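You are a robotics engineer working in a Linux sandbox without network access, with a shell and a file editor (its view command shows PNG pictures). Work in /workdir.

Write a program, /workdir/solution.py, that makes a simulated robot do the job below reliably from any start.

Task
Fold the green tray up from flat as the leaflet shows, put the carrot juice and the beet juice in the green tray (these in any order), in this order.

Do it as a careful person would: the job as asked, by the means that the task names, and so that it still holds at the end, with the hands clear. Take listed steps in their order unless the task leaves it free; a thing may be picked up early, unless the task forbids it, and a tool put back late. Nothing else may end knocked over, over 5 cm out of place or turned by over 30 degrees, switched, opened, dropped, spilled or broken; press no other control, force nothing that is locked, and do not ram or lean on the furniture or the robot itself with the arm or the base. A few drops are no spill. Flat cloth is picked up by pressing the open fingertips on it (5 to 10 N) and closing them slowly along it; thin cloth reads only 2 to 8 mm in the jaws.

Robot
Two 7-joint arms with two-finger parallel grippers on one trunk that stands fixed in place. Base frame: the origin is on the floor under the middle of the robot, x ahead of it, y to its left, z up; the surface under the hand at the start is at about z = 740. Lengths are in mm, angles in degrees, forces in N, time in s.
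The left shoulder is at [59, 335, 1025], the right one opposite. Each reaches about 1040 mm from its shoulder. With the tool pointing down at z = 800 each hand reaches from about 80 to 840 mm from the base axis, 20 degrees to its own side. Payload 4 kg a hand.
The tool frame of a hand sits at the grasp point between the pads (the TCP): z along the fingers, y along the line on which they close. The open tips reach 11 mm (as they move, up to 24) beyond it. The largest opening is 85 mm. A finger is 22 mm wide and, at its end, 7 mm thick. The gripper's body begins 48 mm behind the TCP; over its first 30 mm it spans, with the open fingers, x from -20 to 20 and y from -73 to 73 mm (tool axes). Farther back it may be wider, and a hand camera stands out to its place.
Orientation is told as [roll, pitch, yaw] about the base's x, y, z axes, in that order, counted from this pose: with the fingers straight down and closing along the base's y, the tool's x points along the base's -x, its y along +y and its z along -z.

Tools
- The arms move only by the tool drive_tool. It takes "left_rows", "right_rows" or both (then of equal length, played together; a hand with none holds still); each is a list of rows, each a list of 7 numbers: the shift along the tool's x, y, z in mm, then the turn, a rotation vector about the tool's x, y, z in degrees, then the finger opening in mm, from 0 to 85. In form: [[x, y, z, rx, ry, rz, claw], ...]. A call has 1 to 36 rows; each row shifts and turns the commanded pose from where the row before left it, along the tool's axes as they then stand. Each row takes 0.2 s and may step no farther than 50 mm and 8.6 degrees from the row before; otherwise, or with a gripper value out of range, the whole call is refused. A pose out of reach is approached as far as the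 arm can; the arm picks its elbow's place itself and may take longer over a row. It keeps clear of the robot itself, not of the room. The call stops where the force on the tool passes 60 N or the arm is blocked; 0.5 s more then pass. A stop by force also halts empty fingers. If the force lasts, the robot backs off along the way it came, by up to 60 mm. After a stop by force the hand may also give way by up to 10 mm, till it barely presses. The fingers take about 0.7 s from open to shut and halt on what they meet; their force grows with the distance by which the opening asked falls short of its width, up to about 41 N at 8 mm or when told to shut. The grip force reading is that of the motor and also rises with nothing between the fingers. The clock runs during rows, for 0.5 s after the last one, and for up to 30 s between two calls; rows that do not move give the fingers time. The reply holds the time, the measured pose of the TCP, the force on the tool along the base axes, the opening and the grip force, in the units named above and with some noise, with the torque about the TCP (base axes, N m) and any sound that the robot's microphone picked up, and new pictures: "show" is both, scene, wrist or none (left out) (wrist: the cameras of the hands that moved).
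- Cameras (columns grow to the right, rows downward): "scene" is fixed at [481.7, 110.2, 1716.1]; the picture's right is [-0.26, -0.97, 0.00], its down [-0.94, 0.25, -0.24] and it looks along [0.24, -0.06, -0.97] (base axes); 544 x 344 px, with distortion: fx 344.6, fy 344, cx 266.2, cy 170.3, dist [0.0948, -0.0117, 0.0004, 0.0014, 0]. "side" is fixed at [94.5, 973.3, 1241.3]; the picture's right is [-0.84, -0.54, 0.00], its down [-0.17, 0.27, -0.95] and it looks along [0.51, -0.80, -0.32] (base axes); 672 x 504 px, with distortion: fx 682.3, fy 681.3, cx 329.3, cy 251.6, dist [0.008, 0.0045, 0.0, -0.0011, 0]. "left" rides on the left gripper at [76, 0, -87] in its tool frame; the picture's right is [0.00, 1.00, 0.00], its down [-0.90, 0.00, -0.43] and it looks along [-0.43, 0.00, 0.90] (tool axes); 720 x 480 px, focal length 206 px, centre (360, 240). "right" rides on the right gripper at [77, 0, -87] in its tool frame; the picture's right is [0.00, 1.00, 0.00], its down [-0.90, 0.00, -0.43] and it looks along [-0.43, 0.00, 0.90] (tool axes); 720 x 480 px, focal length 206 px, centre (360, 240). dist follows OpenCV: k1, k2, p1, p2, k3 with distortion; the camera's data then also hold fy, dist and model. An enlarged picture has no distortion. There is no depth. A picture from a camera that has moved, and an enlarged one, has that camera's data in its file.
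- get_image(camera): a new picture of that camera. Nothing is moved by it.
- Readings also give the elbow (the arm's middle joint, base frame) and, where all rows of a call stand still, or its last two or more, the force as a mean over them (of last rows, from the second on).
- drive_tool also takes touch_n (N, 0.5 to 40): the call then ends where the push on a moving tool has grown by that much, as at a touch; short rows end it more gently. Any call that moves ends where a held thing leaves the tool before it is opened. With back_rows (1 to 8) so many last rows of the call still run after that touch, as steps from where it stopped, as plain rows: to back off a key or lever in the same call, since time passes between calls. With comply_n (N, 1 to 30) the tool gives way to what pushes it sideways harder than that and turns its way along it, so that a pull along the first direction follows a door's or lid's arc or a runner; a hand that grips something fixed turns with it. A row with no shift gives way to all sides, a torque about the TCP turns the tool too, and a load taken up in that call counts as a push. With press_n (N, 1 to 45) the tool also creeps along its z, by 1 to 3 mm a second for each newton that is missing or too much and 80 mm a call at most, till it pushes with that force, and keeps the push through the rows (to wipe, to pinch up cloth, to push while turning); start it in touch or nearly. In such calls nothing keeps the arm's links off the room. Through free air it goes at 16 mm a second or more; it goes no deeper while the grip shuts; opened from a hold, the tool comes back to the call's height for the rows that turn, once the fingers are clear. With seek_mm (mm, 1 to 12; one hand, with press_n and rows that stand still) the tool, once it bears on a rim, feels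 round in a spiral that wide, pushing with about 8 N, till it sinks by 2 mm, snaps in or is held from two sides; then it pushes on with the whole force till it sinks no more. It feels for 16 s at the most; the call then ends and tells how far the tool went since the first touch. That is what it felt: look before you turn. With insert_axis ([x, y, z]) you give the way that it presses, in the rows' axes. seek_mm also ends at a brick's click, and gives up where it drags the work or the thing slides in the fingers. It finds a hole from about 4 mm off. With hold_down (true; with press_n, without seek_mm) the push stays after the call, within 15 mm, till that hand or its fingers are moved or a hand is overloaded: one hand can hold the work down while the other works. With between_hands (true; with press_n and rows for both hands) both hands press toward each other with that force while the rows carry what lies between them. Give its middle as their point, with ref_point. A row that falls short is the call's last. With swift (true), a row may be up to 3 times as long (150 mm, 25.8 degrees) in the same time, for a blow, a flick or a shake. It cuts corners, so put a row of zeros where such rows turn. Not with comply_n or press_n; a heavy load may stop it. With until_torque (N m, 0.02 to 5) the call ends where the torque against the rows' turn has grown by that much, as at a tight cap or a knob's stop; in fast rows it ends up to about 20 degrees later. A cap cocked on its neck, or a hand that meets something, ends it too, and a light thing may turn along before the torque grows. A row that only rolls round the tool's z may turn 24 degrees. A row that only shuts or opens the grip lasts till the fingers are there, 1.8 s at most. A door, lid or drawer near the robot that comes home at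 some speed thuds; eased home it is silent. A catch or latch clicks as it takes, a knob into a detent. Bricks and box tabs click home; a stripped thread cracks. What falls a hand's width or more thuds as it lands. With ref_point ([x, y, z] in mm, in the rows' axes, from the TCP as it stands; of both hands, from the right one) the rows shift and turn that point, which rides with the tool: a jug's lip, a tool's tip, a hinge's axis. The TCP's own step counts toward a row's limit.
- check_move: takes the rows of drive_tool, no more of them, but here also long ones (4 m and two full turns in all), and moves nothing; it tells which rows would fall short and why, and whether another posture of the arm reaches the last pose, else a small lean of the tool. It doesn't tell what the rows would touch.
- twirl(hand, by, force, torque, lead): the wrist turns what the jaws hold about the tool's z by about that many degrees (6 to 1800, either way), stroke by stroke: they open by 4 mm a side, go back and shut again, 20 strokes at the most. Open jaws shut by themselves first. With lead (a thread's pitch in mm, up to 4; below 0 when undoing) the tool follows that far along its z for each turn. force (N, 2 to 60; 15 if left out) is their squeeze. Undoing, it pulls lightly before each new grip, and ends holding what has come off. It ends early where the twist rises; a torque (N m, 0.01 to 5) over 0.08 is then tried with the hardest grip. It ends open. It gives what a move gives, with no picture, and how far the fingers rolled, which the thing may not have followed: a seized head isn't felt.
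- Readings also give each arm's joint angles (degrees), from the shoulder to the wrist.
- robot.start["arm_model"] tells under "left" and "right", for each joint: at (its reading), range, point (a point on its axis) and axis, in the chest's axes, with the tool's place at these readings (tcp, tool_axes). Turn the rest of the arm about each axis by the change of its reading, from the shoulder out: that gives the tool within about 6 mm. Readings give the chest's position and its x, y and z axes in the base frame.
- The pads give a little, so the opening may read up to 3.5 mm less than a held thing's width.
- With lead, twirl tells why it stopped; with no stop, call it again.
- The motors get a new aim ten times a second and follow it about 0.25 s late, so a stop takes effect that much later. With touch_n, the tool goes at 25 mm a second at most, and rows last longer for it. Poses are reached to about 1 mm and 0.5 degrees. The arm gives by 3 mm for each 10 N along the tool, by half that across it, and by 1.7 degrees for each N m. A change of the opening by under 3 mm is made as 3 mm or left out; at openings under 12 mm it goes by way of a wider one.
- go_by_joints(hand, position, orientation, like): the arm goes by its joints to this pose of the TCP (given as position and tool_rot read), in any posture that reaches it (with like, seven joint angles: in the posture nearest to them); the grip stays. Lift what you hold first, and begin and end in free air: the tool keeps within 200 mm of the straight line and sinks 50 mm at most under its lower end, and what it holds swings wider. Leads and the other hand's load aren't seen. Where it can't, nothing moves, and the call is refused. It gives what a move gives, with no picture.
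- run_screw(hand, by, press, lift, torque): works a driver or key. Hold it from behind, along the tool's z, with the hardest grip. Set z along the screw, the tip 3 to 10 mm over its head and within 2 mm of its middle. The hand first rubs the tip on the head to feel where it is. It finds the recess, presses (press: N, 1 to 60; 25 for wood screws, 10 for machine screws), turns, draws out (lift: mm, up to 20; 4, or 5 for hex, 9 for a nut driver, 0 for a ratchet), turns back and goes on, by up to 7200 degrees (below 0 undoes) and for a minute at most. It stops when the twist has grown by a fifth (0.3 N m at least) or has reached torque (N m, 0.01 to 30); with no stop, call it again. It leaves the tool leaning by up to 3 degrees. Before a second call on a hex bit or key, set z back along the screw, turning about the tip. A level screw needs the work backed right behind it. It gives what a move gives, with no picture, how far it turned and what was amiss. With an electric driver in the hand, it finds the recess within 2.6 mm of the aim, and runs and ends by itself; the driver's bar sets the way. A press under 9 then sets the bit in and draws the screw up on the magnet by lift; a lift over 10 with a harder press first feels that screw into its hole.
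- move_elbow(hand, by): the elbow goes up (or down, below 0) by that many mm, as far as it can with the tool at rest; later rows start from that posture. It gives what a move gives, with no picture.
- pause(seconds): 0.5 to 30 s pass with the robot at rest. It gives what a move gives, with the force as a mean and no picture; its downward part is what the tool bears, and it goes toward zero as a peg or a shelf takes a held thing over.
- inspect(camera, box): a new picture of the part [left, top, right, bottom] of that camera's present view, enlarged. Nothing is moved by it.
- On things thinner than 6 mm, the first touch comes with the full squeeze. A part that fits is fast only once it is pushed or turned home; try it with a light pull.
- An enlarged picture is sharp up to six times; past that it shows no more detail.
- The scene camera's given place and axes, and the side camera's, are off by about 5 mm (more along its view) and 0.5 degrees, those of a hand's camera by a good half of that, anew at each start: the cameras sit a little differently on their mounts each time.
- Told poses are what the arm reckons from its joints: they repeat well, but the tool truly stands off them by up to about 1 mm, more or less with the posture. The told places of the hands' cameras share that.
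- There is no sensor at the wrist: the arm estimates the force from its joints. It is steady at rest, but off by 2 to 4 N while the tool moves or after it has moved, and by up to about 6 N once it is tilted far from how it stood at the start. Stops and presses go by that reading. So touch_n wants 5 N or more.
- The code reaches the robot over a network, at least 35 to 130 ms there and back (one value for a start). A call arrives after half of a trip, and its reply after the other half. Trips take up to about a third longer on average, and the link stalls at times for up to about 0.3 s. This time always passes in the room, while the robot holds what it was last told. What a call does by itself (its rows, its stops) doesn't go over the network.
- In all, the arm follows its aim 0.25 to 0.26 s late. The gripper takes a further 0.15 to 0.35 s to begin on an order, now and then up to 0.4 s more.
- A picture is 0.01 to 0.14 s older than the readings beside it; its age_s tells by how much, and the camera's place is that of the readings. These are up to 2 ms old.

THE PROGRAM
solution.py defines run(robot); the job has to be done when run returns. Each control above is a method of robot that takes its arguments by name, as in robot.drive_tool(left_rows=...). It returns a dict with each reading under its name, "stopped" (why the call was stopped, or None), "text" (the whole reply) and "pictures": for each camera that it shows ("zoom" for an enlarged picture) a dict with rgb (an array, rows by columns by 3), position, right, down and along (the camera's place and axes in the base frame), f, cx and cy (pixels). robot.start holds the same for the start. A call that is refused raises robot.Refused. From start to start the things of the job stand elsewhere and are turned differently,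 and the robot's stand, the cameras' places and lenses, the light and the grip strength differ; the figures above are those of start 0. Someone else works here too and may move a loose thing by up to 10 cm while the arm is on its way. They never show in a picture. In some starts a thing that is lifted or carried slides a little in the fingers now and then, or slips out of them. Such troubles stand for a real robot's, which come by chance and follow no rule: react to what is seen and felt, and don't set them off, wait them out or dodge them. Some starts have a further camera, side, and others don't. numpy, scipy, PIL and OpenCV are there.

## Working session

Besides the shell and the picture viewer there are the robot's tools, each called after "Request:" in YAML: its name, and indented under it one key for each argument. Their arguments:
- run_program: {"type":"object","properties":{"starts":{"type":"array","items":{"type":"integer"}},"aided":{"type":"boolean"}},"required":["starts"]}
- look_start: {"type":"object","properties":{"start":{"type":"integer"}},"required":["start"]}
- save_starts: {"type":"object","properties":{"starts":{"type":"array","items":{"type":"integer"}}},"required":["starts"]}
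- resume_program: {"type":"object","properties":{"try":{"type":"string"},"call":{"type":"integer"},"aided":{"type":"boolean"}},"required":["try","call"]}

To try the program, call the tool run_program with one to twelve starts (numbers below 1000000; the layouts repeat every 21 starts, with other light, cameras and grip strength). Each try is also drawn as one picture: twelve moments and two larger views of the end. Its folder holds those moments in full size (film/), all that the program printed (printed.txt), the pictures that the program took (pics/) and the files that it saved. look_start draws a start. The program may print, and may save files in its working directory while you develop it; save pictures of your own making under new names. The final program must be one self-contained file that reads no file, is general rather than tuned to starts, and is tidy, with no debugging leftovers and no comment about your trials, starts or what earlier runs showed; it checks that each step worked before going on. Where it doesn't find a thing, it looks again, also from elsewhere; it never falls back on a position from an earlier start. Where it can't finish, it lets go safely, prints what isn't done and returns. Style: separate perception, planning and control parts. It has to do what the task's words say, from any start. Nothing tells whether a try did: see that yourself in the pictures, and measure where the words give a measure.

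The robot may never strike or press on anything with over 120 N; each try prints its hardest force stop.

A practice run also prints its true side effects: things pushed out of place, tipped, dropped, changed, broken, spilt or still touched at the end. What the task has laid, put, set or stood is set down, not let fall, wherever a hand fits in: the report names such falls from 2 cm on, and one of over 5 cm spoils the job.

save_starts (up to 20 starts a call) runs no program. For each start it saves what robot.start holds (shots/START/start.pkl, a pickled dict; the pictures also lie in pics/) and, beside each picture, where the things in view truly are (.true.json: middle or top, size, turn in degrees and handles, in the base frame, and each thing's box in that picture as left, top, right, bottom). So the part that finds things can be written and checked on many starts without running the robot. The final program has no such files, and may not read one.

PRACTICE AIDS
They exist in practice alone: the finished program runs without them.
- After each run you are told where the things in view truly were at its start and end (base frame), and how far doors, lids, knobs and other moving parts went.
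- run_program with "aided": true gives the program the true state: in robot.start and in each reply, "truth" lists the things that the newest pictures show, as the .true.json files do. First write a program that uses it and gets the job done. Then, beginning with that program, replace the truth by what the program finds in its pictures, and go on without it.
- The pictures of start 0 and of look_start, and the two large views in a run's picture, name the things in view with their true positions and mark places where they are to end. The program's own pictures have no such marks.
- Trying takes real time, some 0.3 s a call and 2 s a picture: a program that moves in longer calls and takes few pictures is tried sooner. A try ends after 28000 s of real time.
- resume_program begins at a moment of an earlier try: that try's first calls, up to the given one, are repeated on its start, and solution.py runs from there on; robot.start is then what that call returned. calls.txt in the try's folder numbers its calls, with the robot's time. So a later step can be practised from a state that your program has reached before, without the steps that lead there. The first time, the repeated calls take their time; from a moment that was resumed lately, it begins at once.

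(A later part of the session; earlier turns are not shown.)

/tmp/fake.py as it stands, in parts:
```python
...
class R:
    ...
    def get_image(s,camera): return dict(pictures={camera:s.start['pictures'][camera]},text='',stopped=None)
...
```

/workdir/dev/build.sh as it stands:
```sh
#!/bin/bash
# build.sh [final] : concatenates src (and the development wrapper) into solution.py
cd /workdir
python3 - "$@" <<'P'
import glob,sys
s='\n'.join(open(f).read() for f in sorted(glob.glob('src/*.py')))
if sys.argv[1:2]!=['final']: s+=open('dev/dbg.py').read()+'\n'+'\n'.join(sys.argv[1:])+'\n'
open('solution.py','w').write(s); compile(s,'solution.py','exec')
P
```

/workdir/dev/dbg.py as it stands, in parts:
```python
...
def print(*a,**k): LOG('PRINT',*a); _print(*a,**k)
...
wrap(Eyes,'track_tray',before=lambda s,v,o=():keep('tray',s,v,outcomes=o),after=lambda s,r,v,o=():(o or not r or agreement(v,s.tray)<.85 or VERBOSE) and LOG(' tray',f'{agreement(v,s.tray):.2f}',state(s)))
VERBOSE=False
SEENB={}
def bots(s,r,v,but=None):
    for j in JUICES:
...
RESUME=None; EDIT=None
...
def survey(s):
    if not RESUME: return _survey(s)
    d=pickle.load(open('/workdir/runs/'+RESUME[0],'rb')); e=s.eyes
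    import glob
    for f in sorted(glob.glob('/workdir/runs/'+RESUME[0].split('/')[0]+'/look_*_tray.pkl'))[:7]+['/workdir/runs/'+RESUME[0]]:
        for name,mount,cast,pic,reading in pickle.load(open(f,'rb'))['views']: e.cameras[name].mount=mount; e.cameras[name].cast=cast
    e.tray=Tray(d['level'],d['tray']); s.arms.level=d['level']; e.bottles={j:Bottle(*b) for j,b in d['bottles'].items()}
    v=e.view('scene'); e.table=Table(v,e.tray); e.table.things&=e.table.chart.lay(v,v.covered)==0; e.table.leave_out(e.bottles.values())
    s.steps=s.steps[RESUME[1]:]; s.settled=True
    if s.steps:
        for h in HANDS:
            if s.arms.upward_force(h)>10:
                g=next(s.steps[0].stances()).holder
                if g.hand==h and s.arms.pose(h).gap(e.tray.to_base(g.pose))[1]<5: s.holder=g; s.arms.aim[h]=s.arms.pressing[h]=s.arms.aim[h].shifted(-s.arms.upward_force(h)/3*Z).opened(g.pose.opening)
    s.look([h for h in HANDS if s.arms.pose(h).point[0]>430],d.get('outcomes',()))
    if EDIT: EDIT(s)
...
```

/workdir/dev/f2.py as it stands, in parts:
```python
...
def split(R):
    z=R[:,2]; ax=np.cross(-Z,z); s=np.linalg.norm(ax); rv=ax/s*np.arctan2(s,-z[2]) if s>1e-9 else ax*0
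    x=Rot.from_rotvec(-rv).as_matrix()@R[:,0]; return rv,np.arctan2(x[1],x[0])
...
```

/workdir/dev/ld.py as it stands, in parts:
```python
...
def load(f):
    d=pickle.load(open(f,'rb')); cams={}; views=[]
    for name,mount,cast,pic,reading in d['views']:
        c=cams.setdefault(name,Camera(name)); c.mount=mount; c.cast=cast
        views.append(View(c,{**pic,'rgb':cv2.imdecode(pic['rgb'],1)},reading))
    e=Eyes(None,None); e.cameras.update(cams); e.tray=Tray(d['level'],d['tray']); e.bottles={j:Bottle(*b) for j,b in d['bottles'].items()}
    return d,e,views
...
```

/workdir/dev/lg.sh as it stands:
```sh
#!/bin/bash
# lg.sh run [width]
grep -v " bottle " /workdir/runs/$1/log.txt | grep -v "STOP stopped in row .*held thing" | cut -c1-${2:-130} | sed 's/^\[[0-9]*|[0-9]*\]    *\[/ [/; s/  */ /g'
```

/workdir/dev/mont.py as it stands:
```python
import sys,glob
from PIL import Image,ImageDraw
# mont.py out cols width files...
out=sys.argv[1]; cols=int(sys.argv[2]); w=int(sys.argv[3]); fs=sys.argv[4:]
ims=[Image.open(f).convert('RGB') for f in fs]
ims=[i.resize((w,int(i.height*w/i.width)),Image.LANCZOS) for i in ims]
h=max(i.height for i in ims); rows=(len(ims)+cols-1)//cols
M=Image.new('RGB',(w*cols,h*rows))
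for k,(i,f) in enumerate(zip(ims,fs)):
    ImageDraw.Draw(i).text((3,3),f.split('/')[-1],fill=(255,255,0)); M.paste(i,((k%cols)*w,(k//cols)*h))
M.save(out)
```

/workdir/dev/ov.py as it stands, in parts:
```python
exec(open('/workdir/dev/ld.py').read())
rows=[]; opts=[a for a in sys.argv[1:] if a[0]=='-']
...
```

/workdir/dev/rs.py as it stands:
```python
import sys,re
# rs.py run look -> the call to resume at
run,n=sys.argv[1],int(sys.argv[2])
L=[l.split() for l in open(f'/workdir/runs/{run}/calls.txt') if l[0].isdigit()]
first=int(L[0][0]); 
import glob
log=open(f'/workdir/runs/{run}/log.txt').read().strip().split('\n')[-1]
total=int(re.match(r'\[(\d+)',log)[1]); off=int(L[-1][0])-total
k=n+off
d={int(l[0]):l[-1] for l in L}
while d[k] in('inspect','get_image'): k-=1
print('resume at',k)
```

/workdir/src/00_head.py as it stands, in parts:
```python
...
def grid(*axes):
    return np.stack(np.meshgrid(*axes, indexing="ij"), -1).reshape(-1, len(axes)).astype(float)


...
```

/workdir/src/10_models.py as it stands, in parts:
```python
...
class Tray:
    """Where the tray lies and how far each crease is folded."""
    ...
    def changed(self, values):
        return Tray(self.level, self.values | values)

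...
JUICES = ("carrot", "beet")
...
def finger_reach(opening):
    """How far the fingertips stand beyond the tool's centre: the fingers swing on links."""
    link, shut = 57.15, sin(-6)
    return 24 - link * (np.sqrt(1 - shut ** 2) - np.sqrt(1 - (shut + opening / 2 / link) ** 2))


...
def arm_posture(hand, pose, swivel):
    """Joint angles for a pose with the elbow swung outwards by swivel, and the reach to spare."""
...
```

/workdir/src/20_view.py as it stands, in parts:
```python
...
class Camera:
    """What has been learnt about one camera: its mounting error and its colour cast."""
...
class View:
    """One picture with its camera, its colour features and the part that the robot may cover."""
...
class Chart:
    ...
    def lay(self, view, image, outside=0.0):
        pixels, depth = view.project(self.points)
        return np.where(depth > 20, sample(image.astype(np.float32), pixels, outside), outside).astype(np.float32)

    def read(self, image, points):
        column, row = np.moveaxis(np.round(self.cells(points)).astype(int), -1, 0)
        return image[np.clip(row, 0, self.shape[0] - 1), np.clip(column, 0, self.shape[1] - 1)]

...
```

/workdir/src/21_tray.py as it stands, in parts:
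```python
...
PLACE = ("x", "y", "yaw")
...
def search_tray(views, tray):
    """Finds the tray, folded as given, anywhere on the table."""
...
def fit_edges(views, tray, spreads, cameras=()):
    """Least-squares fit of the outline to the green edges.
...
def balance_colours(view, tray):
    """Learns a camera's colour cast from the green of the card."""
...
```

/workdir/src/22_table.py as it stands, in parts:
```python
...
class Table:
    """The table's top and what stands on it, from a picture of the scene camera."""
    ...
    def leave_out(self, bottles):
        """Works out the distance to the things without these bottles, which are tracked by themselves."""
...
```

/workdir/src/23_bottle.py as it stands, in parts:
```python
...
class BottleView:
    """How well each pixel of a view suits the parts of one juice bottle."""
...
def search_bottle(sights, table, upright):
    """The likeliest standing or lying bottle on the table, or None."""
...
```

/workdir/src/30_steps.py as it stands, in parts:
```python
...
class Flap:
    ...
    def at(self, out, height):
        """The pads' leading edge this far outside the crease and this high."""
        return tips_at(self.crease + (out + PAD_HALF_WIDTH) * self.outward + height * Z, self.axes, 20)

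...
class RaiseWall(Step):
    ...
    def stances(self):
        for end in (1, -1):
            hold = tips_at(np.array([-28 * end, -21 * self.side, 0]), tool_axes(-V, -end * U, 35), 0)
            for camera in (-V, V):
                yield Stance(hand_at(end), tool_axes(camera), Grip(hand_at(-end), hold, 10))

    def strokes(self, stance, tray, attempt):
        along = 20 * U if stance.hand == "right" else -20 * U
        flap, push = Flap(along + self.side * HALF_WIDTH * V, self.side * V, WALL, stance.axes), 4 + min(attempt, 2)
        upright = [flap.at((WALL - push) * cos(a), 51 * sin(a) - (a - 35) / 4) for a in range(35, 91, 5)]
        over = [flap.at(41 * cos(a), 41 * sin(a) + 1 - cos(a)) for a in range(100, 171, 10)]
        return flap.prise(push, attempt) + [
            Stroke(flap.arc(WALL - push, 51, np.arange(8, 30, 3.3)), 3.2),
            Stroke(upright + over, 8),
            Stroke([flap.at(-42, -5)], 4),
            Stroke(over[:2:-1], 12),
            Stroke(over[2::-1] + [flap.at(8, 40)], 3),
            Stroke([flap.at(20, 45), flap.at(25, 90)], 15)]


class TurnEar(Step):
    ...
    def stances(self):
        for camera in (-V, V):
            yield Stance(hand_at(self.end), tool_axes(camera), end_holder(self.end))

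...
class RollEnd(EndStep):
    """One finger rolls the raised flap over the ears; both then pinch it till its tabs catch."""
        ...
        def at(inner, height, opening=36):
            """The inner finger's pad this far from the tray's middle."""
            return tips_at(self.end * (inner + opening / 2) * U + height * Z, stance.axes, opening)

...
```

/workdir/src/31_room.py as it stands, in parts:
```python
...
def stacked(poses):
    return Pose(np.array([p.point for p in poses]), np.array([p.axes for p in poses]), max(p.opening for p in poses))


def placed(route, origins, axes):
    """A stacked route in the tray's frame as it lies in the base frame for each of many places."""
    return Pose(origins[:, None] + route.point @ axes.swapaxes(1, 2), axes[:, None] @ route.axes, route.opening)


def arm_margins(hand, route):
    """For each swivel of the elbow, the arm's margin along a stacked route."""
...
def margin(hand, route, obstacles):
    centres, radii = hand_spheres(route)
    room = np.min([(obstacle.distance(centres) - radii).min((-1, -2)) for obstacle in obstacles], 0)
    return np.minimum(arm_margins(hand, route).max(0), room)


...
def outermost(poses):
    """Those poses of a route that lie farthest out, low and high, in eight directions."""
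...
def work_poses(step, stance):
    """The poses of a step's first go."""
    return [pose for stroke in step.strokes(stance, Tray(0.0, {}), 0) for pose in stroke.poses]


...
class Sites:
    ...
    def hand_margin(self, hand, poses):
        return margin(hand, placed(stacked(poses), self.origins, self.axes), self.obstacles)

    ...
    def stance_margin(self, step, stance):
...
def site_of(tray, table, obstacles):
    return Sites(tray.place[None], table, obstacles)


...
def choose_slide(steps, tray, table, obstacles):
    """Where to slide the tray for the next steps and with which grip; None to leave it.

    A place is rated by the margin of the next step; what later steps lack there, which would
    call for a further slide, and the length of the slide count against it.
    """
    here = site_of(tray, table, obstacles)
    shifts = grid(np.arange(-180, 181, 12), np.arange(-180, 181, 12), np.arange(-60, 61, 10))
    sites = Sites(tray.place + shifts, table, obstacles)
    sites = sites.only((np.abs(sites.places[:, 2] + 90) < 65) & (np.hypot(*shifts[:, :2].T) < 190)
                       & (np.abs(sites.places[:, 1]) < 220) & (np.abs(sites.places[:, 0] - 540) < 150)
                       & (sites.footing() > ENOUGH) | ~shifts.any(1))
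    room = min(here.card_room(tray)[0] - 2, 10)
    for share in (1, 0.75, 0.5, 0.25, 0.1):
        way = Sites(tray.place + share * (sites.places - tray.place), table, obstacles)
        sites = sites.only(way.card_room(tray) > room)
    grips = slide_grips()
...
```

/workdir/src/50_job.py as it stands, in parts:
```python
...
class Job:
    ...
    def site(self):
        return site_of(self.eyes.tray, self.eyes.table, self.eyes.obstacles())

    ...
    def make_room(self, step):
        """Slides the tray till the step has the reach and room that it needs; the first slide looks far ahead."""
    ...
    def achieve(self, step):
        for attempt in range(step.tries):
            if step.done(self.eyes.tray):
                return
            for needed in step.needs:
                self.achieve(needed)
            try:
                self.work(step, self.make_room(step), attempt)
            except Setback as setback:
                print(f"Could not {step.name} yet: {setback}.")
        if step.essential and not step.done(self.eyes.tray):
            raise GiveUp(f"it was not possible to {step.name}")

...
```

```bash
cd /workdir && dev/lg.sh 032_start2
```

```text
[4|521] tray 0.97 [551.1 -42. -32.1] err[0.1 2. 0.9] FW=82/82 BW=80/82 LFE=85/81 LBE=83/81 LOW=49/50 LWT=55/35 LIW=82/67 RFE=83
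[4|521] square the near wall l [ 0 -1] m14
[15|538] tray 0.97 [550. -39.4 -32.6] err[-2. 2.6 0.4] FW=92/92 LFE=85/89
[15|538] square the far wall l [ 0 -1] m14
[26|551] tray 0.97 [549.2 -39. -32.5] err[-2.8 3. 0.5] BW=86/88 LBE=84/85 LWT=50/35
[26|551] slide [549.2 -39. -32.5] -> [585.2 -63. -82.5] left
[42|578] slid [582.6 -50.2 -42.4] err[-0.4 0.8 0.6] FW=77/77 LFE=85/75 LWT=39/35 LIW=77/66
[42|578] slide [582.6 -50.2 -42.4] -> [558.6 -74.2 -62.4] left
[55|598] slid [567.1 -65.3 -49.2] err[0.1 0.7 0.8] LWT=32/35 LIW=73/66
[55|598] slide [567.1 -65.3 -49.2] -> [567.1 -17.3 -79.2] left
[67|616] slid [565.7 -30.4 -58.2] err[-0.3 0.6 0.8] LOW=45/46
[67|616] lock the left end l [0 1] m14
 [35 0 6] op31 g3 F [ 2 -5 16] FW=77 BW=87 LFE=75 LBE=84 LOW=46 LWT=33 LIW=63 RFE=82 RBE=81
 [35 0 6] op31 g4 F [ 3 -6 21] 
 [-161 0 21] op36 g0 F [ 3 -1 -2] 
 [-148 0 33] op36 g0 F [ 2 0 -1] BW=86 LFE=81 LBE=86 LOW=61
 [-131 0 41] op36 g0 F [3 0 0] LFE=87 LBE=88 LOW=80
 [-120 0 43] op36 g0 F [ 1 -1 0] LFE=94 LBE=104 LOW=91
 [-115 0 51] op36 g0 F [ 3 -1 -1] LFE=92 LBE=90 LOW=90 LWT=35
 [-106 0 53] op36 g0 F [1 0 0] LFE=95 LBE=104 LOW=92 LWT=37
 [-95 0 53] op44 g1 F [ 2 -1 2] LFE=97 LBE=88 LOW=81 LWT=38 LIW=68
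 [-92 0 52] op44 g1 F [2 1 3] FW=81 LFE=113 LBE=89 LOW=89
 [-84 0 45] op48 g0 F [2 0 1] FW=82 BW=85 LFE=88 LBE=88 LOW=81 LWT=41 LIW=76
 [-76 0 37] op38 g1 F [ 2 -1 -1] LOW=85 LWT=38 LIW=86
 [-76 0 32] op35 g0 F [ 4 1 -1] LFE=89 LOW=87 LWT=45
 [-78 0 25] op29 g0 F [ 2 -1 0] LWT=50 LIW=93
 [-81 0 19] op23 g0 F [4 1 0] LBE=89 LOW=89 LWT=53 LIW=102
 [-84 0 11] op18 g1 F [ 3 -1 0] LWT=58 LIW=108
 [-88 0 11] op6 g35 F [ 2 -2 -2] LOW=90 LWT=61 LIW=119
 [-88 1 13] op6 g35 F [ 2 0 -8] 
 [-88 1 12] op6 g35 F [ 2 1 -6] 
 [-88 1 90] op21 g0 F [3 0 1] LFE=82 LBE=83 LOW=51 LWT=35 LIW=70
[128|683] tray 0.97 [566.6 -29.5 -58.1] err[-0.4 0.5 -0.1] FW=84/83 BW=83/85 LFE=82/82 LOW=50/51 LWT=85/35 LIW=96/70
[129|683] end [566.6 -29.5 -58.1] err[-0.4 0.5 -0.1] FW=84/83 BW=83/85 LFE=82/82 LBE=84/83 LOW=50/51 LWT=85/35 LIW=96/70 RFE=86/8
```

```bash
cd /workdir && cat dev/ld.py | head -60; cat dev/t_plan.py; cat src/22_table.py
```

```text
import pickle,json,glob,time,sys
exec(''.join(open(f).read() for f in sorted(glob.glob('/workdir/src/*.py'))))
np.set_printoptions(precision=1,suppress=True,linewidth=200)
NAMES={('wall',-1):'front wall',('wall',1):'back wall'}
for su,e in((-1,'left'),(1,'right')):
    NAMES.update({('ear',su,-1):e+' front ear',('ear',su,1):e+' back ear',('outer',su):e+' outer wall',('top',su):e+' wall top',('inner',su):e+' inner wall'})
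def load(f):
    d=pickle.load(open(f,'rb')); cams={}; views=[]
    for name,mount,cast,pic,reading in d['views']:
        c=cams.setdefault(name,Camera(name)); c.mount=mount; c.cast=cast
        views.append(View(c,{**pic,'rgb':cv2.imdecode(pic['rgb'],1)},reading))
    e=Eyes(None,None); e.cameras.update(cams); e.tray=Tray(d['level'],d['tray']); e.bottles={j:Bottle(*b) for j,b in d['bottles'].items()}
    return d,e,views
def truth_tray(d,tray):
    return tray.changed({k:d['truth']['green tray '+n]['now'] for k,n in NAMES.items() if 'green tray '+n in d['truth']})
def overlay(v,tray,bottles=(),width=520,crop=True,mask=True):
    im=v.picture['rgb'][...,::-1].copy()
    pts=v.pixels(np.vstack(tray.outlines())); H,W=v.shape
    lo,hi=(np.clip(pts.min(0)-30,0,[W-50,H-50]),np.clip(pts.max(0)+30,50,[W,H])) if crop else (np.zeros(2),np.array([W,H]))
    c=(lo+hi)/2; half=max((hi-lo)[0],(hi-lo)[1]*1.5)/2; k=width/2/half; size=(width,width*2//3)
    M=np.array([[k,0,width/2-c[0]*k],[0,k,size[1]/2-c[1]*k]]); im=cv2.warpAffine(im,M,size,flags=cv2.INTER_CUBIC)
    tf=lambda p:fixed_point(p*k+M[:,2])
    if mask:
        for cnt in cv2.findContours(v.hidden.astype(np.uint8),cv2.RETR_LIST,cv2.CHAIN_APPROX_SIMPLE)[0]: cv2.polylines(im,[tf(cnt[:,0].astype(float))],True,(0,0,255),1,shift=4)
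        for o in tray.outlines(): cv2.polylines(im,[tf(v.pixels(o))],True,(0,255,255),1,cv2.LINE_AA,shift=4)
        for b in bottles:
            for p in b.surfaces().values(): cv2.polylines(im,[cv2.convexHull(tf(v.pixels(p)))],True,(255,255,0),1,cv2.LINE_AA,shift=4)
    return im
def sheet(rows,out='/workdir/m.png'):
    n=max(map(len,rows)); cv2.imwrite(out,np.vstack([np.hstack(r+[r[0]*0]*(n-len(r))) for r in rows]))
import pickle,json,glob,time,sys
exec(''.join(open(f).read() for f in sorted(glob.glob('/workdir/src/[0123]*.py'))))
np.set_printoptions(precision=0,suppress=True,linewidth=200)
for n in (map(int,sys.argv[1:]) if sys.argv[1:] else range(21)):
    s=pickle.load(open(f'/workdir/shots/{n}/start.pkl','rb'))
    v=View(Camera('scene'),s['pictures']['scene'],s)
    tr=search_tray([v],Tray(740.,{'x':0,'y':0,'yaw':-90.})); balance_colours(v,tr); tr=fit_edges([v],tr,dict.fromkeys(PLACE,10.))
    tb=Table(v,tr); tb.things&=tb.chart.lay(v,v.covered)==0
    bs=[search_bottle([BottleView(v,j)],tb,True) for j in JUICES]; tb.leave_out(bs); ob=[tb,*bs]
    steps=folding_steps(); out=f'{n} {tr.place}'; t=time.time()
    for i,st in enumerate(steps):
        stance,m=choose_stance(st,site_of(tr,tb,ob))
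        if i==0 or m<ENOUGH+2:
            sl=choose_slide(steps[i:],tr,tb,ob)
            if sl: tr=tr.changed(dict(zip(PLACE,sl[0]))); out+=f' ->{tr.place}{sl[1].hand[0]}'
            stance,m=choose_stance(st,site_of(tr,tb,ob))
        c=stance.axes[:,0]; out+=f' {stance.hand[0]}{"+" if c.sum()>0 else "-"}{m:.0f}'
        tr=tr.changed(st.result)
    print(out,f'{time.time()-t:.0f}s',flush=True)

# ======================================================================== perception: the table

class Table:
    """The table's top and what stands on it, from a picture of the scene camera."""

    def __init__(self, view, tray):
        self.level = tray.level
        self.chart = chart = Chart(tray.level, 3.0)
        self.view = view
        card = cv2.dilate(chart.lay(view, tray_silhouette(view, tray)).astype(np.uint8), disc(3))
        seen = chart.lay(view, view.covered, 1.0) == 0
        wood = self.wood_like(seen & (cv2.dilate(card, disc(10)) > card))
        wood = cv2.morphologyEx(wood.astype(np.uint8), cv2.MORPH_OPEN, disc(3))
        _, labels = cv2.connectedComponents(wood | card)
        wood[labels != chart.read(labels, tray.origin)] = 0
        self.edges = self.near_edges(wood)
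        far = np.linalg.norm(chart.points - tray.origin, axis=-1) > 260
        self.things = (self.inside(chart.points) > 12) & (wood == 0) & (card == 0) & (seen | far)
        self.leave_out([])

    def wood_like(self, beside):
        """Cells of the colour that prevails beside the tray."""
        view = self.view
        warmth, tint, red = (cv2.GaussianBlur(self.chart.lay(view, image), (0, 0), 1.0) for image in
                             (view.red - view.blue, view.red + view.blue - 2 * view.green, view.logs[..., 0]))
        usual = np.percentile(warmth[beside], 60)
        slack = np.where(red > np.log(245), 0.22, 0.075)        # overexposed wood looks paler
        return (warmth > usual - slack) & (warmth < usual + 0.25) & (np.abs(tint - np.median(tint[beside])) < 0.12)

    def near_edges(self, wood):
        """Outward normal and offset of the two edges that meet in the corner nearest the robot."""
        points = self.chart.points[wood > cv2.erode(wood, disc(1))]

        def edge(direction):
            offsets = points @ heading(direction)
            bins = np.arange(offsets.max() - 150, offsets.max() + 1, 1.5)
            support = (np.abs(offsets - bins[:, None]) < 3).sum(1) - 0.5 * (offsets > bins[:, None] + 6).sum(1)
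            return support.max(), heading(direction), bins[support.argmax()]

        front = max(np.arange(150, 240, 1.0), key=lambda a: edge(a)[0] + edge(a - 90)[0])
        return [edge(front)[1:], edge(front - 90)[1:]]

    def leave_out(self, bottles):
        """Works out the distance to the things without these bottles, which are tracked by themselves."""
        mask = np.zeros(self.view.shape, np.uint8)
        for bottle in bottles:
            part, drawing = draw_bottle(self.view, bottle)
            mask[part] |= drawing
        self.things &= cv2.dilate(self.chart.lay(self.view, mask > 0), disc(5)) == 0
        things = cv2.morphologyEx(self.things.astype(np.uint8), cv2.MORPH_OPEN, disc(2))
        outside, inside = (cv2.distanceTransform(m, cv2.DIST_L2, 5) for m in (1 - things, things))
        self.distances = (outside - inside) * self.chart.cell

    def inside(self, points):
        """How far points lie within the table's near edges."""
        return np.minimum(*[offset - points @ normal for normal, offset in self.edges])

    def distance(self, points):
        """Distance to the things, taken to be 80 mm high at their rims and to rise steeply to 280 mm."""
        aside, height = self.chart.read(self.distances, points), points[..., 2] - self.level
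        return np.maximum(np.maximum(aside, height - 280), (height - 80 + 2 * aside) / np.sqrt(5))
```

```bash
cd /workdir && cat > /tmp/m1.py <<'P'
exec(open('/workdir/dev/ld.py').read())
s=pickle.load(open(f'/workdir/shots/2/start.pkl','rb'))
v=View(Camera('scene'),s['pictures']['scene'],s)
tr=search_tray([v],Tray(740.,{'x':0,'y':0,'yaw':-90.})); balance_colours(v,tr); tr=fit_edges([v],tr,dict.fromkeys(PLACE,10.))
tb=Table(v,tr); tb.things&=tb.chart.lay(v,v.covered)==0
bs=[search_bottle([BottleView(v,j)],tb,True) for j in JUICES]; tb.leave_out(bs); ob=[tb,*bs]
tr=tr.changed({'x':549.2,'y':-39,'yaw':-32.5}); site=site_of(tr,tb,ob); st=RollEnd(-1)
for stance in st.stances():
    ps=outermost(work_poses(st,stance)); r=placed(stacked(ps),site.origins,site.axes)
    print(site.stance_margin(st,stance),arm_margins(stance.hand,r).T,[margin(stance.hand,r,[o]) for o in ob],site.hand_margin(stance.holder.hand,[stance.holder.pose]))
    print(arm_posture(stance.hand,r,25.)[0][0])
    poses=work_poses(st,stance); print([p.point for p in poses if p.point[2] < finger_reach(p.opening) and np.hypot(*p.point[:2]) > 90])
P
python3 /tmp/m1.py; python3 - <<'P'
import pickle
d=pickle.load(open('/workdir/runs/032_start2/look_026_tray.pkl','rb')); print(d['bottles'])
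P
grep bottle runs/032_start2/log.txt | head -5
```

```text
[25.3] [[25.3 23.3 21.3]] [array([25.3]), array([25.3]), array([25.3])] [28.]
[[  6.4  31.6 -48.1 109.1  29.4  52.5  53.6]
 [ 12.   39.3 -40.6 113.7  38.7  41.2  45.8]
 [ 19.7  50.7 -32.7  85.2  31.4  53.4  60.7]
 [ 19.4  51.5 -32.5  88.6  33.3  49.8  58.5]
 [ 17.9  44.7 -35.6  85.3  28.4  59.2  62.2]]
[]
[25.3] [[25.3 23.3 18.8]] [array([25.3]), array([25.3]), array([25.3])] [28.]
[[   6.4   31.6  -48.1  109.1   29.4   52.5 -126.4]
 [  12.    39.3  -40.6  113.7   38.7   41.2 -134.2]
 [  19.7   50.7  -32.7   85.2   31.4   53.4 -119.3]
 [  19.4   51.5  -32.5   88.6   33.3   49.8 -121.5]
 [  17.9   44.7  -35.6   85.3   28.4   59.2 -117.8]]
[]
{'carrot': (array([667.125, 207.5  , 740.4  ]), array([0., 0., 1.])), 'beet': (array([857.375, -46.375, 740.4  ]), array([0., 0., 1.]))}
[4|521]  bottle carrot False [667.1 207.5 806.4]  like 0.00 [-3.9  1.5] 0
[4|521]  bottle beet True [865.2 -46.4 806.4]  like 0.72 [16.2 -3.4] 0
[15|538]  bottle beet True [862.2 -46.4 806.4]  like 0.74 [13.2 -3.4] 0
[26|551]  bottle beet True [857.4 -46.4 806.4]  like 0.77 [ 8.4 -3.4] 0
[34|562]  bottle beet False [857.4 -46.4 806.4]  like 0.00 [ 8.4 -3.4] 0
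```

```bash
cd /workdir && python3 - <<'P'
s=open('src/31_room.py').read()
s=s.replace("""    shifts = grid(np.arange(-180, 181, 12), np.arange(-180, 181, 12), np.arange(-60, 61, 10))
""","""    shifts = grid(np.arange(-180, 181, 12), np.arange(-180, 181, 12), np.arange(-30, 31, 5))
    shifts = shifts[np.abs(shifts[:, 2]) <= np.hypot(*shifts[:, :2].T) / 5]    # it turns only while it slides
""")
open('src/31_room.py','w').write(s)
s=open('src/50_job.py').read()
s=s.replace("""            for needed in step.needs:
                self.achieve(needed)
            try:
                self.work""","""            try:
                for needed in step.needs:
                    self.make_room(step)
                    self.achieve(needed)
                self.work""")
open('src/50_job.py','w').write(s)
s=open('dev/dbg.py').read()
s=s.replace("    s.steps=s.steps[RESUME[1]:]","""    tf='/workdir/runs/'+RESUME[0].split('/')[0]+'/table.pkl'
    import os
    if os.path.exists(tf): e.table.things,e.table.edges=pickle.load(open(tf,'rb')); e.table.leave_out([])
    pickle.dump((e.table.things,e.table.edges),open('table.pkl','wb'))
    s.steps=s.steps[RESUME[1]:]""")
s=s.replace("VERBOSE=False\n","VERBOSE=False\nwrap(Eyes,'map_table',after=lambda s,r:pickle.dump((s.table.things,s.table.edges),open('table.pkl','wb')))\n")
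open('dev/dbg.py','w').write(s)
P
(python3 dev/t_plan.py 0 1 2 3 4 5 6 7 8 9 10 > /tmp/p1.txt & python3 dev/t_plan.py 11 12 13 14 15 16 17 18 19 20 > /tmp/p2.txt; wait); cat /tmp/p1.txt /tmp/p2.txt | sed 's/  */ /g'
```

```text
0 [622. 36. -65.] ->[550. 144. -90.]l r-14 l-13 r-14 r-14 l-14 l-14 l-14 l-14 l+14 l-14 r-14 ->[550. 120. -90.]l r-14 r-14 r-14 2s
1 [678. -48. -76.] ->[570. -96. -86.]r r-14 r-14 r-14 r-14 l-14 l-14 l-14 l-14 l+14 l-14 r-14 r-14 r-14 r-14 1s
2 [573. -20. -35.] ->[549. -44. -30.]l r+14 r+14 r+14 r+14 l-14 l-14 l-14 l-14 l+14 l-14 r+14 r+14 r-14 r-14 1s
3 [626. 101. -85.] ->[566. 77. -95.]l r-14 l-13 r-14 r-14 l-14 l-14 l-14 l-14 l+14 l-14 r-14 r-14 r-14 r-14 1s
4 [446. -20. -35.] ->[398. -92. -35.]l l-13 l-13 r+14 r+14 l-14 l-14 l-14 l-14 l+13 l-14 r+14 r+14 ->[ 410. -116. -40.]l r-14 r+14 1s
5 [ 629. 168. -122.] ->[557. 60. -97.]l r-14 l-13 r-14 r-14 l-14 l-14 l-14 l-14 l+14 l-14 r-14 r-14 r-14 r-14 1s
6 [ 654. 174. -111.] ->[570. 90. -96.]l r-14 l-13 r-14 r-14 l-14 l-14 l-14 l-14 l+14 l+14 r-14 r-14 r-14 r-14 1s
7 [ 561. -113. -81.] ->[ 465. -101. -66.]l r-13 l-13 r-14 r+14 l-14 l-14 l-14 l-14 l+14 l-14 r-14 r+14 r-14 r+9 2s
8 [645. 4. -85.] ->[537. 28. -90.]l r-14 r-14 r-14 r-14 l-14 l-14 l-14 l-14 l+14 l-14 r-14 r-14 r-14 r-14 1s
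9 [ 650. 17. -101.] ->[602. 77. -96.]l l-13 l+13 r-14 r-14 l-14 l+14 l-14 l+14 l+14 l+14 r-14 ->[614. 29. -96.]l r-14 r-14 r-14 2s
10 [664. -45. -62.] ->[604. 99. -92.]l r-10 l-12 r-14 ->[604. 39. -92.]l r-14 l-14 l-14 l-14 l-14 l+14 l-14 r-14 r-12 r-14 r-14 1s
11 [676. 50. -87.] ->[568. 98. -92.]l r-14 l-13 r-14 r-14 l-14 l-14 l-14 l-14 l+14 l-14 r-14 r-14 r-14 r-14 1s
12 [ 547. -130. -26.] ->[ 499. -214. -41.]l r+14 l-13 r+14 r+14 l-14 l-14 l-14 l-14 l+14 l-14 r+14 r+14 r-14 r+14 1s
13 [629. -74. -64.] ->[593. -14. -64.]l r-14 l-13 r+14 ->[ 605. -122. -44.]l r-8 l-14 l-14 l-14 l-14 l+14 l-14 r+14 r-8 r-13 r+14 1s
14 [ 656. -116. -56.] ->[608. -80. -46.]r r+14 l-13 r+14 ->[ 608. -116. -41.]l r-7 l-14 l-14 l-14 l-14 l+14 l-14 r+14 r+14 r-8 ->[608. -56. -51.]l r+14 1s
15 [ 660. -54. -100.] ->[ 600. -6. -100.]l l-10 r-8 r-14 r-14 l-14 l+14 l-14 l+14 l+14 l+14 r-14 r-14 r-14 r-14 0s
16 [550. -18. -75.] ->[562. 54. -80.]l l-3 ->[538. 6. -85.]l r-14 r-14 r-14 l-10 l-13 l-12 l-14 l+14 l-14 r-10 r-14 r-14 r-14 1s
17 [603. -15. -93.] ->[543. -75. -83.]l r-14 r-14 r-14 r-14 l-14 l-14 l-14 l-14 l+14 l-14 r-14 r-14 r-14 r-14 2s
18 [665. 79. -97.] ->[557. 79. -92.]l r-14 l-13 r-14 r-14 l-14 l-14 l-14 l-14 l+14 l-14 r-14 r-14 r-14 r-14 1s
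19 [642. -27. -90.] ->[618. 81. -70.]l r-14 ->[618. 9. -60.]l l-13 r+14 ->[594. -39. -70.]l r+14 l-14 l-14 l-14 l-14 l+14 l-14 ->[582. 45. -85.]l r-14 r-14 r-14 r-14 2s
20 [635. 118. -82.] ->[551. 118. -92.]l r-14 l-13 r-14 r-14 l-14 l-14 l-14 l-14 l+14 l-14 r-14 r-14 r-14 r-14 1s
```

```bash
cd /workdir && python3 dev/rs.py 029_start2 51; dev/build.sh "RESUME=('029_start2/look_051_tray.pkl',0)" "TRACE=('near wall',)" "FINE=4" "STOP_AFTER=1" "BOTH=True" "Job.make_room=lambda s,step:list(step.stances())[1]"; ls shots/2/pics
```

```text
resume at 49
000_left.json
000_left.png
000_left.true.json
000_right.json
000_right.png
000_right.true.json
000_scene.json
000_scene.png
000_scene.true.json
000_side.json
000_side.png
000_side.true.json
```

Request:
resume_program:
  try: "029_start2"
  call: 48
  aided: true

```text
start 2: the program ran to its end; ended at 171 s after 61 calls; force stops 0; side effects: gift is still touched; picture: runs/033_start2/film.png
truly, at the start (base frame, mm): green tray middle [570.0, -16.0, 741.0], turned -35.0 degrees; carrot juice middle [671.0, 206.0, 806.0], turned -88.0 degrees; green tray inside top [573.0, -13.0, 742.0], turned -35.0 degrees; beet juice middle [849.0, -43.0, 806.0], turned -91.0 degrees; green tray front wall middle [524.0, -84.0, 741.0], turned to -0.0 degrees (shut 90.0, open 0.0); green tray left front ear middle [432.0, -18.0, 741.0], turned to -0.0 degrees (shut 90.0, open 0.0); green tray right front ear middle [617.0, -147.0, 741.0], turned to -0.0 degrees (shut 90.0, open 0.0); green tray left outer wall middle [474.0, 50.0, 741.0], turned to 0.0 degrees (shut 90.0, open 0.0); green tray left wall top middle [451.0, 66.0, 741.0], turned to -0.0 degrees (shut 90.0, open 0.0); green tray left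 inner wall middle [428.0, 82.0, 741.0], turned to -0.0 degrees (shut 90.0, open 0.0); green tray right outer wall middle [666.0, -83.0, 741.0], turned to 0.0 degrees (shut 90.0, open 0.0); green tray right wall top middle [690.0, -99.0, 741.0], turned to -0.0 degrees (shut 90.0, open 0.0); green tray back wall middle [617.0, 51.0, 741.0], turned to -0.0 degrees (shut 90.0, open 0.0); green tray left back ear middle [523.0, 114.0, 741.0], turned to 0.0 degrees (shut 90.0, open 0.0); green tray right inner wall middle [713.0, -115.0, 741.0], turned to -0.0 degrees (shut 90.0, open 0.0); green tray right back ear middle [709.0, -14.0, 741.0], turned to 0.0 degrees (shut 90.0, open 0.0)
truly, at the end (base frame, mm): green tray middle [565.0, -27.0, 741.0], turned -34.0 degrees; carrot juice middle [671.0, 206.0, 806.0], turned -88.0 degrees; green tray inside top [568.0, -24.0, 742.0], turned -34.0 degrees; beet juice middle [849.0, -43.0, 806.0], turned -91.0 degrees; green tray back wall middle [611.0, 41.0, 741.0], turned to 0.0 degrees (shut 90.0, open 0.0); green tray left outer wall middle [468.0, 38.0, 741.0], turned to 0.0 degrees (shut 90.0, open 0.0); green tray front wall middle [534.0, -74.0, 767.0], turned to 90.3 degrees (shut 90.0, open 0.0); green tray left back ear middle [516.0, 103.0, 741.0], turned to 0.0 degrees (shut 90.0, open 0.0); green tray left wall top middle [445.0, 54.0, 741.0], turned to -0.0 degrees (shut 90.0, open 0.0); green tray left front ear middle [436.0, -27.0, 766.0], turned to -39.5 degrees (shut 90.0, open 0.0); green tray left inner wall middle [422.0, 69.0, 741.0], turned to -0.0 degrees (shut 90.0, open 0.0); green tray right outer wall middle [662.0, -92.0, 741.0], turned to 0.0 degrees (shut 90.0, open 0.0); green tray right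 back ear middle [704.0, -23.0, 741.0], turned to 0.0 degrees (shut 90.0, open 0.0); green tray right front ear middle [614.0, -146.0, 766.0], turned to -39.5 degrees (shut 90.0, open 0.0); green tray right wall top middle [686.0, -108.0, 741.0], turned to -0.0 degrees (shut 90.0, open 0.0); green tray right inner wall middle [709.0, -124.0, 741.0], turned to -0.0 degrees (shut 90.0, open 0.0)
truly, parts that move: green tray front wall turns from 90 (shut) to 0 (open) degrees: -0 at the start, -0 to 165.7 on the way, 90.3 at the end; green tray left front ear turns from 90 (shut) to 0 (open) degrees: -0 at the start, -79.2 to -0 on the way, -39.5 at the end; green tray right front ear turns from 90 (shut) to 0 (open) degrees: -0 at the start, -79.2 to 0.1 on the way, -39.5 at the end; green tray left outer wall turns from 90 (shut) to 0 (open) degrees: 0 at the start, 0 to 0 on the way, 0 at the end; green tray left wall top turns from 90 (shut) to 0 (open) degrees: -0 at the start, -0 to -0 on the way, -0 at the end; green tray left inner wall turns from 90 (shut) to 0 (open) degrees: -0 at the start, -0 to -0 on the way, -0 at the end; green tray right outer wall turns from 90 (shut) to 0 (open) degrees: 0 at the start, 0 to 0 on the way, 0 at the end; green tray right wall top turns from 90 (shut) to 0 (open) degrees: -0 at the start, -0 to -0 on the way, -0 at the end
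```

```bash
cd /workdir && dev/lg.sh 033_start2
```

```text
[3|124] raise the near wall r [0 1] m14
 [ 19 -120 0] op20 g0 F [ 1 -2 4] [-5.2, 1.2, 21.6] 
 [ 20 -119 0] op20 g0 F [ -1 -11 7] [-5.1, 1.3, 21.2] 
 [ 19 -119 3] op20 g0 F [ 2 -7 1] [-4.8, 1.5, 21.7] FW=3
 [ 19 -120 4] op20 g0 F [ 3 -1 0] [-5.1, 1.4, 21.7] FW=1
 [ 20 -119 0] op20 g0 F [ 1 -5 3] [-5.1, 1.1, 21.2] 
 [ 20 -119 0] op20 g0 F [ 1 -12 5] [-4.8, 1.2, 21.1] 
 [ 20 -119 3] op20 g0 F [ 2 -10 -1] [-5.3, 1.9, 21.9] FW=4
 [ 20 -117 13] op20 g0 F [ 2 -11 -2] [-5.0, 2.0, 21.2] FW=16
 [ 21 -113 23] op20 g0 F [ 4 -10 -1] [-4.7, 2.5, 20.6] FW=26
 [ 20 -99 37] op20 g0 F [ 3 -9 4] [-4.6, 2.2, 20.3] FW=52
 [ 19 -83 40] op20 g0 F [ 0 -6 2] [-4.9, 2.4, 20.6] FW=72
 [ 20 -66 38] op20 g0 F [ 0 -7 2] [-4.6, 2.5, 20.4] FW=92
 [ 20 -45 38] op20 g0 F [ 1 -5 1] [-4.3, 2.1, 20.3] FW=121
 [ 20 -30 23] op20 g1 F [ 0 -12 13] [-4.1, 2.1, 20.0] FW=151 LFE=-26 RFE=-26
 [ 20 -26 16] op20 g2 F [ -1 -10 12] [-4.3, 2.1, 20.3] FW=162 LFE=-69 RFE=-69
 [ 20 -25 11] op21 g4 F [ -3 -16 29] [-3.6, 1.8, 19.7] FW=166 LFE=-79 RFE=-79
 [ 20 -29 23] op20 g0 F [ 1 -1 1] [-4.3, 1.9, 20.5] FW=150 LFE=-43 RFE=-43
 [ 20 -41 33] op20 g0 F [ 0 -4 1] [-4.1, 2.6, 16.6] FW=129 LFE=-40 RFE=-40
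 [ 20 -49 38] op20 g0 F [ 1 -2 1] [-4.4, 2.7, 17.1] FW=116
 [ 20 -57 41] op20 g0 F [ 1 -1 0] [-4.0, 2.7, 16.8] FW=103
 [ 20 -67 41] op20 g0 F [ 1 -1 1] [-4.4, 2.7, 16.9] FW=90
 [ 20 -75 40] op20 g0 F [ 2 -1 0] [-4.1, 2.5, 16.7] 
 [ 20 -91 78] op20 g0 F [ 1 -1 -1] [-4.1, 2.3, 16.3] 
 [ 21 -92 90] op20 g0 F [ 2 -2 -1] [-4.1, 2.5, 16.8] 
[60|170] tray 0.96 [565.1 -25. -33.6] err[0.1 2. 0.4] FW=91/90 LFE=-41/-40 RFE=-41/-40
[61|170] end [565.1 -25. -33.6] err[0.1 2. 0.4] FW=91/90 LFE=-41/-40 RFE=-41/-40 real 87s cpu 2s
```

```bash
cd /workdir && cat > solution.py <<'P'
def run(robot):
    print(robot.start['text'][:900])
    for c in ('side','left','right','scene'): robot.get_image(camera=c)
P
sed -n 52,60p runs/029_start2/calls.txt | tr '\n' ';'
```

```text
52 127.6 s drive_tool;53 130.2 s drive_tool;54 132.4 s drive_tool;55 133.6 s drive_tool;56 136.3 s drive_tool;57 137.5 s drive_tool;58 139.5 s drive_tool;59 144.5 s drive_tool;60 146.0 s drive_tool;
```

Request:
resume_program:
  try: "029_start2"
  call: 59

```text
start 2: the program ran to its end; ended at 145 s after 4 calls; force stops 1, the hardest at 60 N; side effects: gift is still touched; gift front is still touched; picture: runs/034_start2/film.png
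truly, at the start (base frame, mm): green tray middle [570.0, -16.0, 741.0], turned -35.0 degrees; carrot juice middle [671.0, 206.0, 806.0], turned -88.0 degrees; green tray inside top [573.0, -13.0, 742.0], turned -35.0 degrees; beet juice middle [849.0, -43.0, 806.0], turned -91.0 degrees; green tray front wall middle [524.0, -84.0, 741.0], turned to -0.0 degrees (shut 90.0, open 0.0); green tray left front ear middle [432.0, -18.0, 741.0], turned to -0.0 degrees (shut 90.0, open 0.0); green tray right front ear middle [617.0, -147.0, 741.0], turned to -0.0 degrees (shut 90.0, open 0.0); green tray left outer wall middle [474.0, 50.0, 741.0], turned to 0.0 degrees (shut 90.0, open 0.0); green tray left wall top middle [451.0, 66.0, 741.0], turned to -0.0 degrees (shut 90.0, open 0.0); green tray left inner wall middle [428.0, 82.0, 741.0], turned to -0.0 degrees (shut 90.0, open 0.0); green tray right outer wall middle [666.0, -83.0, 741.0], turned to 0.0 degrees (shut 90.0, open 0.0); green tray right wall top middle [690.0, -99.0, 741.0], turned to -0.0 degrees (shut 90.0, open 0.0); green tray back wall middle [617.0, 51.0, 741.0], turned to -0.0 degrees (shut 90.0, open 0.0); green tray left back ear middle [523.0, 114.0, 741.0], turned to 0.0 degrees (shut 90.0, open 0.0); green tray right inner wall middle [713.0, -115.0, 741.0], turned to -0.0 degrees (shut 90.0, open 0.0); green tray right back ear middle [709.0, -14.0, 741.0], turned to 0.0 degrees (shut 90.0, open 0.0)
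truly, at the end (base frame, mm): green tray middle [568.0, -24.0, 741.0], turned -34.0 degrees; carrot juice middle [671.0, 206.0, 806.0], turned -88.0 degrees; green tray inside top [570.0, -20.0, 742.0], turned -34.0 degrees; beet juice middle [849.0, -43.0, 806.0], turned -91.0 degrees; green tray front wall middle [549.0, -52.0, 756.0], turned to 145.1 degrees (shut 90.0, open 0.0); green tray left outer wall middle [472.0, 42.0, 741.0], turned to 0.4 degrees (shut 90.0, open 0.0); green tray back wall middle [614.0, 44.0, 741.0], turned to 0.8 degrees (shut 90.0, open 0.0); green tray left front ear middle [453.0, 6.0, 761.0], turned to -18.5 degrees (shut 90.0, open 0.0); green tray right front ear middle [638.0, -120.0, 761.0], turned to -18.5 degrees (shut 90.0, open 0.0); green tray left back ear middle [520.0, 106.0, 742.0], turned to 1.3 degrees (shut 90.0, open 0.0); green tray left wall top middle [448.0, 58.0, 741.0], turned to -0.0 degrees (shut 90.0, open 0.0); green tray right outer wall middle [665.0, -89.0, 741.0], turned to 0.3 degrees (shut 90.0, open 0.0); green tray left inner wall middle [425.0, 74.0, 742.0], turned to -0.0 degrees (shut 90.0, open 0.0); green tray right wall top middle [688.0, -105.0, 741.0], turned to -0.0 degrees (shut 90.0, open 0.0); green tray right back ear middle [707.0, -21.0, 741.0], turned to 0.1 degrees (shut 90.0, open 0.0); green tray right inner wall middle [711.0, -121.0, 741.0], turned to -0.0 degrees (shut 90.0, open 0.0)
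truly, parts that move: green tray front wall turns from 90 (shut) to 0 (open) degrees: -0 at the start, -0 to 145.4 on the way, 145.1 at the end; green tray left front ear turns from 90 (shut) to 0 (open) degrees: -0 at the start, -18.5 to -0 on the way, -18.5 at the end; green tray right front ear turns from 90 (shut) to 0 (open) degrees: -0 at the start, -18.5 to 0.1 on the way, -18.5 at the end; green tray left outer wall turns from 90 (shut) to 0 (open) degrees: 0 at the start, 0 to 0.4 on the way, 0.4 at the end; green tray left wall top turns from 90 (shut) to 0 (open) degrees: -0 at the start, -0 to -0 on the way, -0 at the end; green tray left inner wall turns from 90 (shut) to 0 (open) degrees: -0 at the start, -0 to -0 on the way, -0 at the end; green tray right outer wall turns from 90 (shut) to 0 (open) degrees: 0 at the start, 0 to 0.3 on the way, 0.3 at the end; green tray right wall top turns from 90 (shut) to 0 (open) degrees: -0 at the start, -0 to -0 on the way, -0 at the end
clock: 144.5
left_position: [541.8, 12.7, 764.5]
left_tool_rot: [-36.1, -0.2, 56.2]
left_force: [-1.1, -1.9, 0.1]
left_ft_torque: [0.09, -0.13, 0.35]
left_opening: 0.0
left_grasp_force: 0.0
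left_joint angles: [5.7, 55.7, -41.0, 115.8, 131.4, 34.2, -24.5]
left_elbow: [404.2, 303.0, 1265.0]
right_position: [564.7, -61.0, 789.4]
right_tool_rot: [-0.2, 0.1, -124.3]
right_force: [0.4, -2.2, 4.1]
right_ft_torque: [0.15, -0.02, -0.06]
right_opening: 20.1
right_grasp_force: 0.5
right_joint angles: [13.6, 54.1, -27.5, 76.8, 26.7, 55.5, 9.3]
right_elbow: [391.1, -256.0, 1274.0]
right joints allow a turn about the tool's z of: [240.0, -190.0]
chest position: [-0.1, -0.0, 1024.7]
chest axes: [[1.0, 0.0001, 0.0002], [-0.0001, 1.0, 0.0], [-0.0002, 0.0, 1.0]]
stops so far: 1, the hardest at 60 N
stopped in row 21 (left hand): the force on the tool passed its limit at 60 N (the readings are from after t
```

```bash
cd /workdir && python3 dev/mont.py m.png 2 700 $(ls runs/034_start2/pics/*.png | tail -4)
```

```text
(no output)
```

View /workdir/m.png

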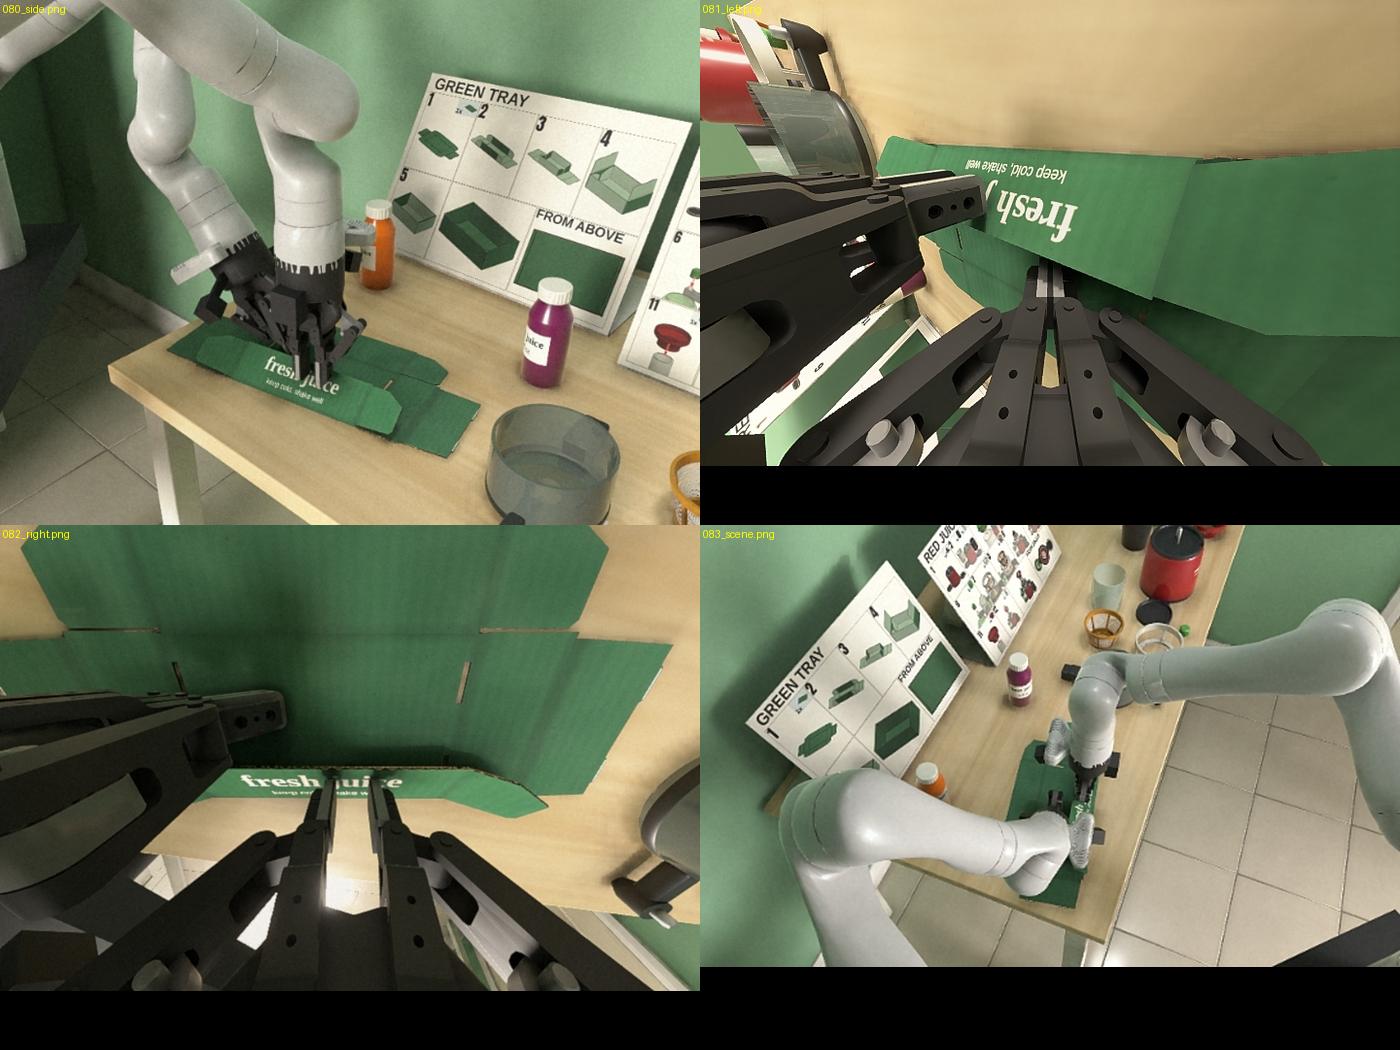

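```bash
cd /workdir && python3 - <<'P'
s=open('src/30_steps.py').read()
s=s.replace("np.array([-28 * end, -21 * self.side, 0])","np.array([-28 * end, -24 * self.side, 0])")
s=s.replace('along = 20 * U if stance.hand == "right" else -20 * U','along = 24 * U if stance.hand == "right" else -24 * U')
s=s.replace("flap.at(-42, -5)","flap.at(-42, -2)")
open('src/30_steps.py','w').write(s)
P
dev/build.sh
```

```text
(no output)
```

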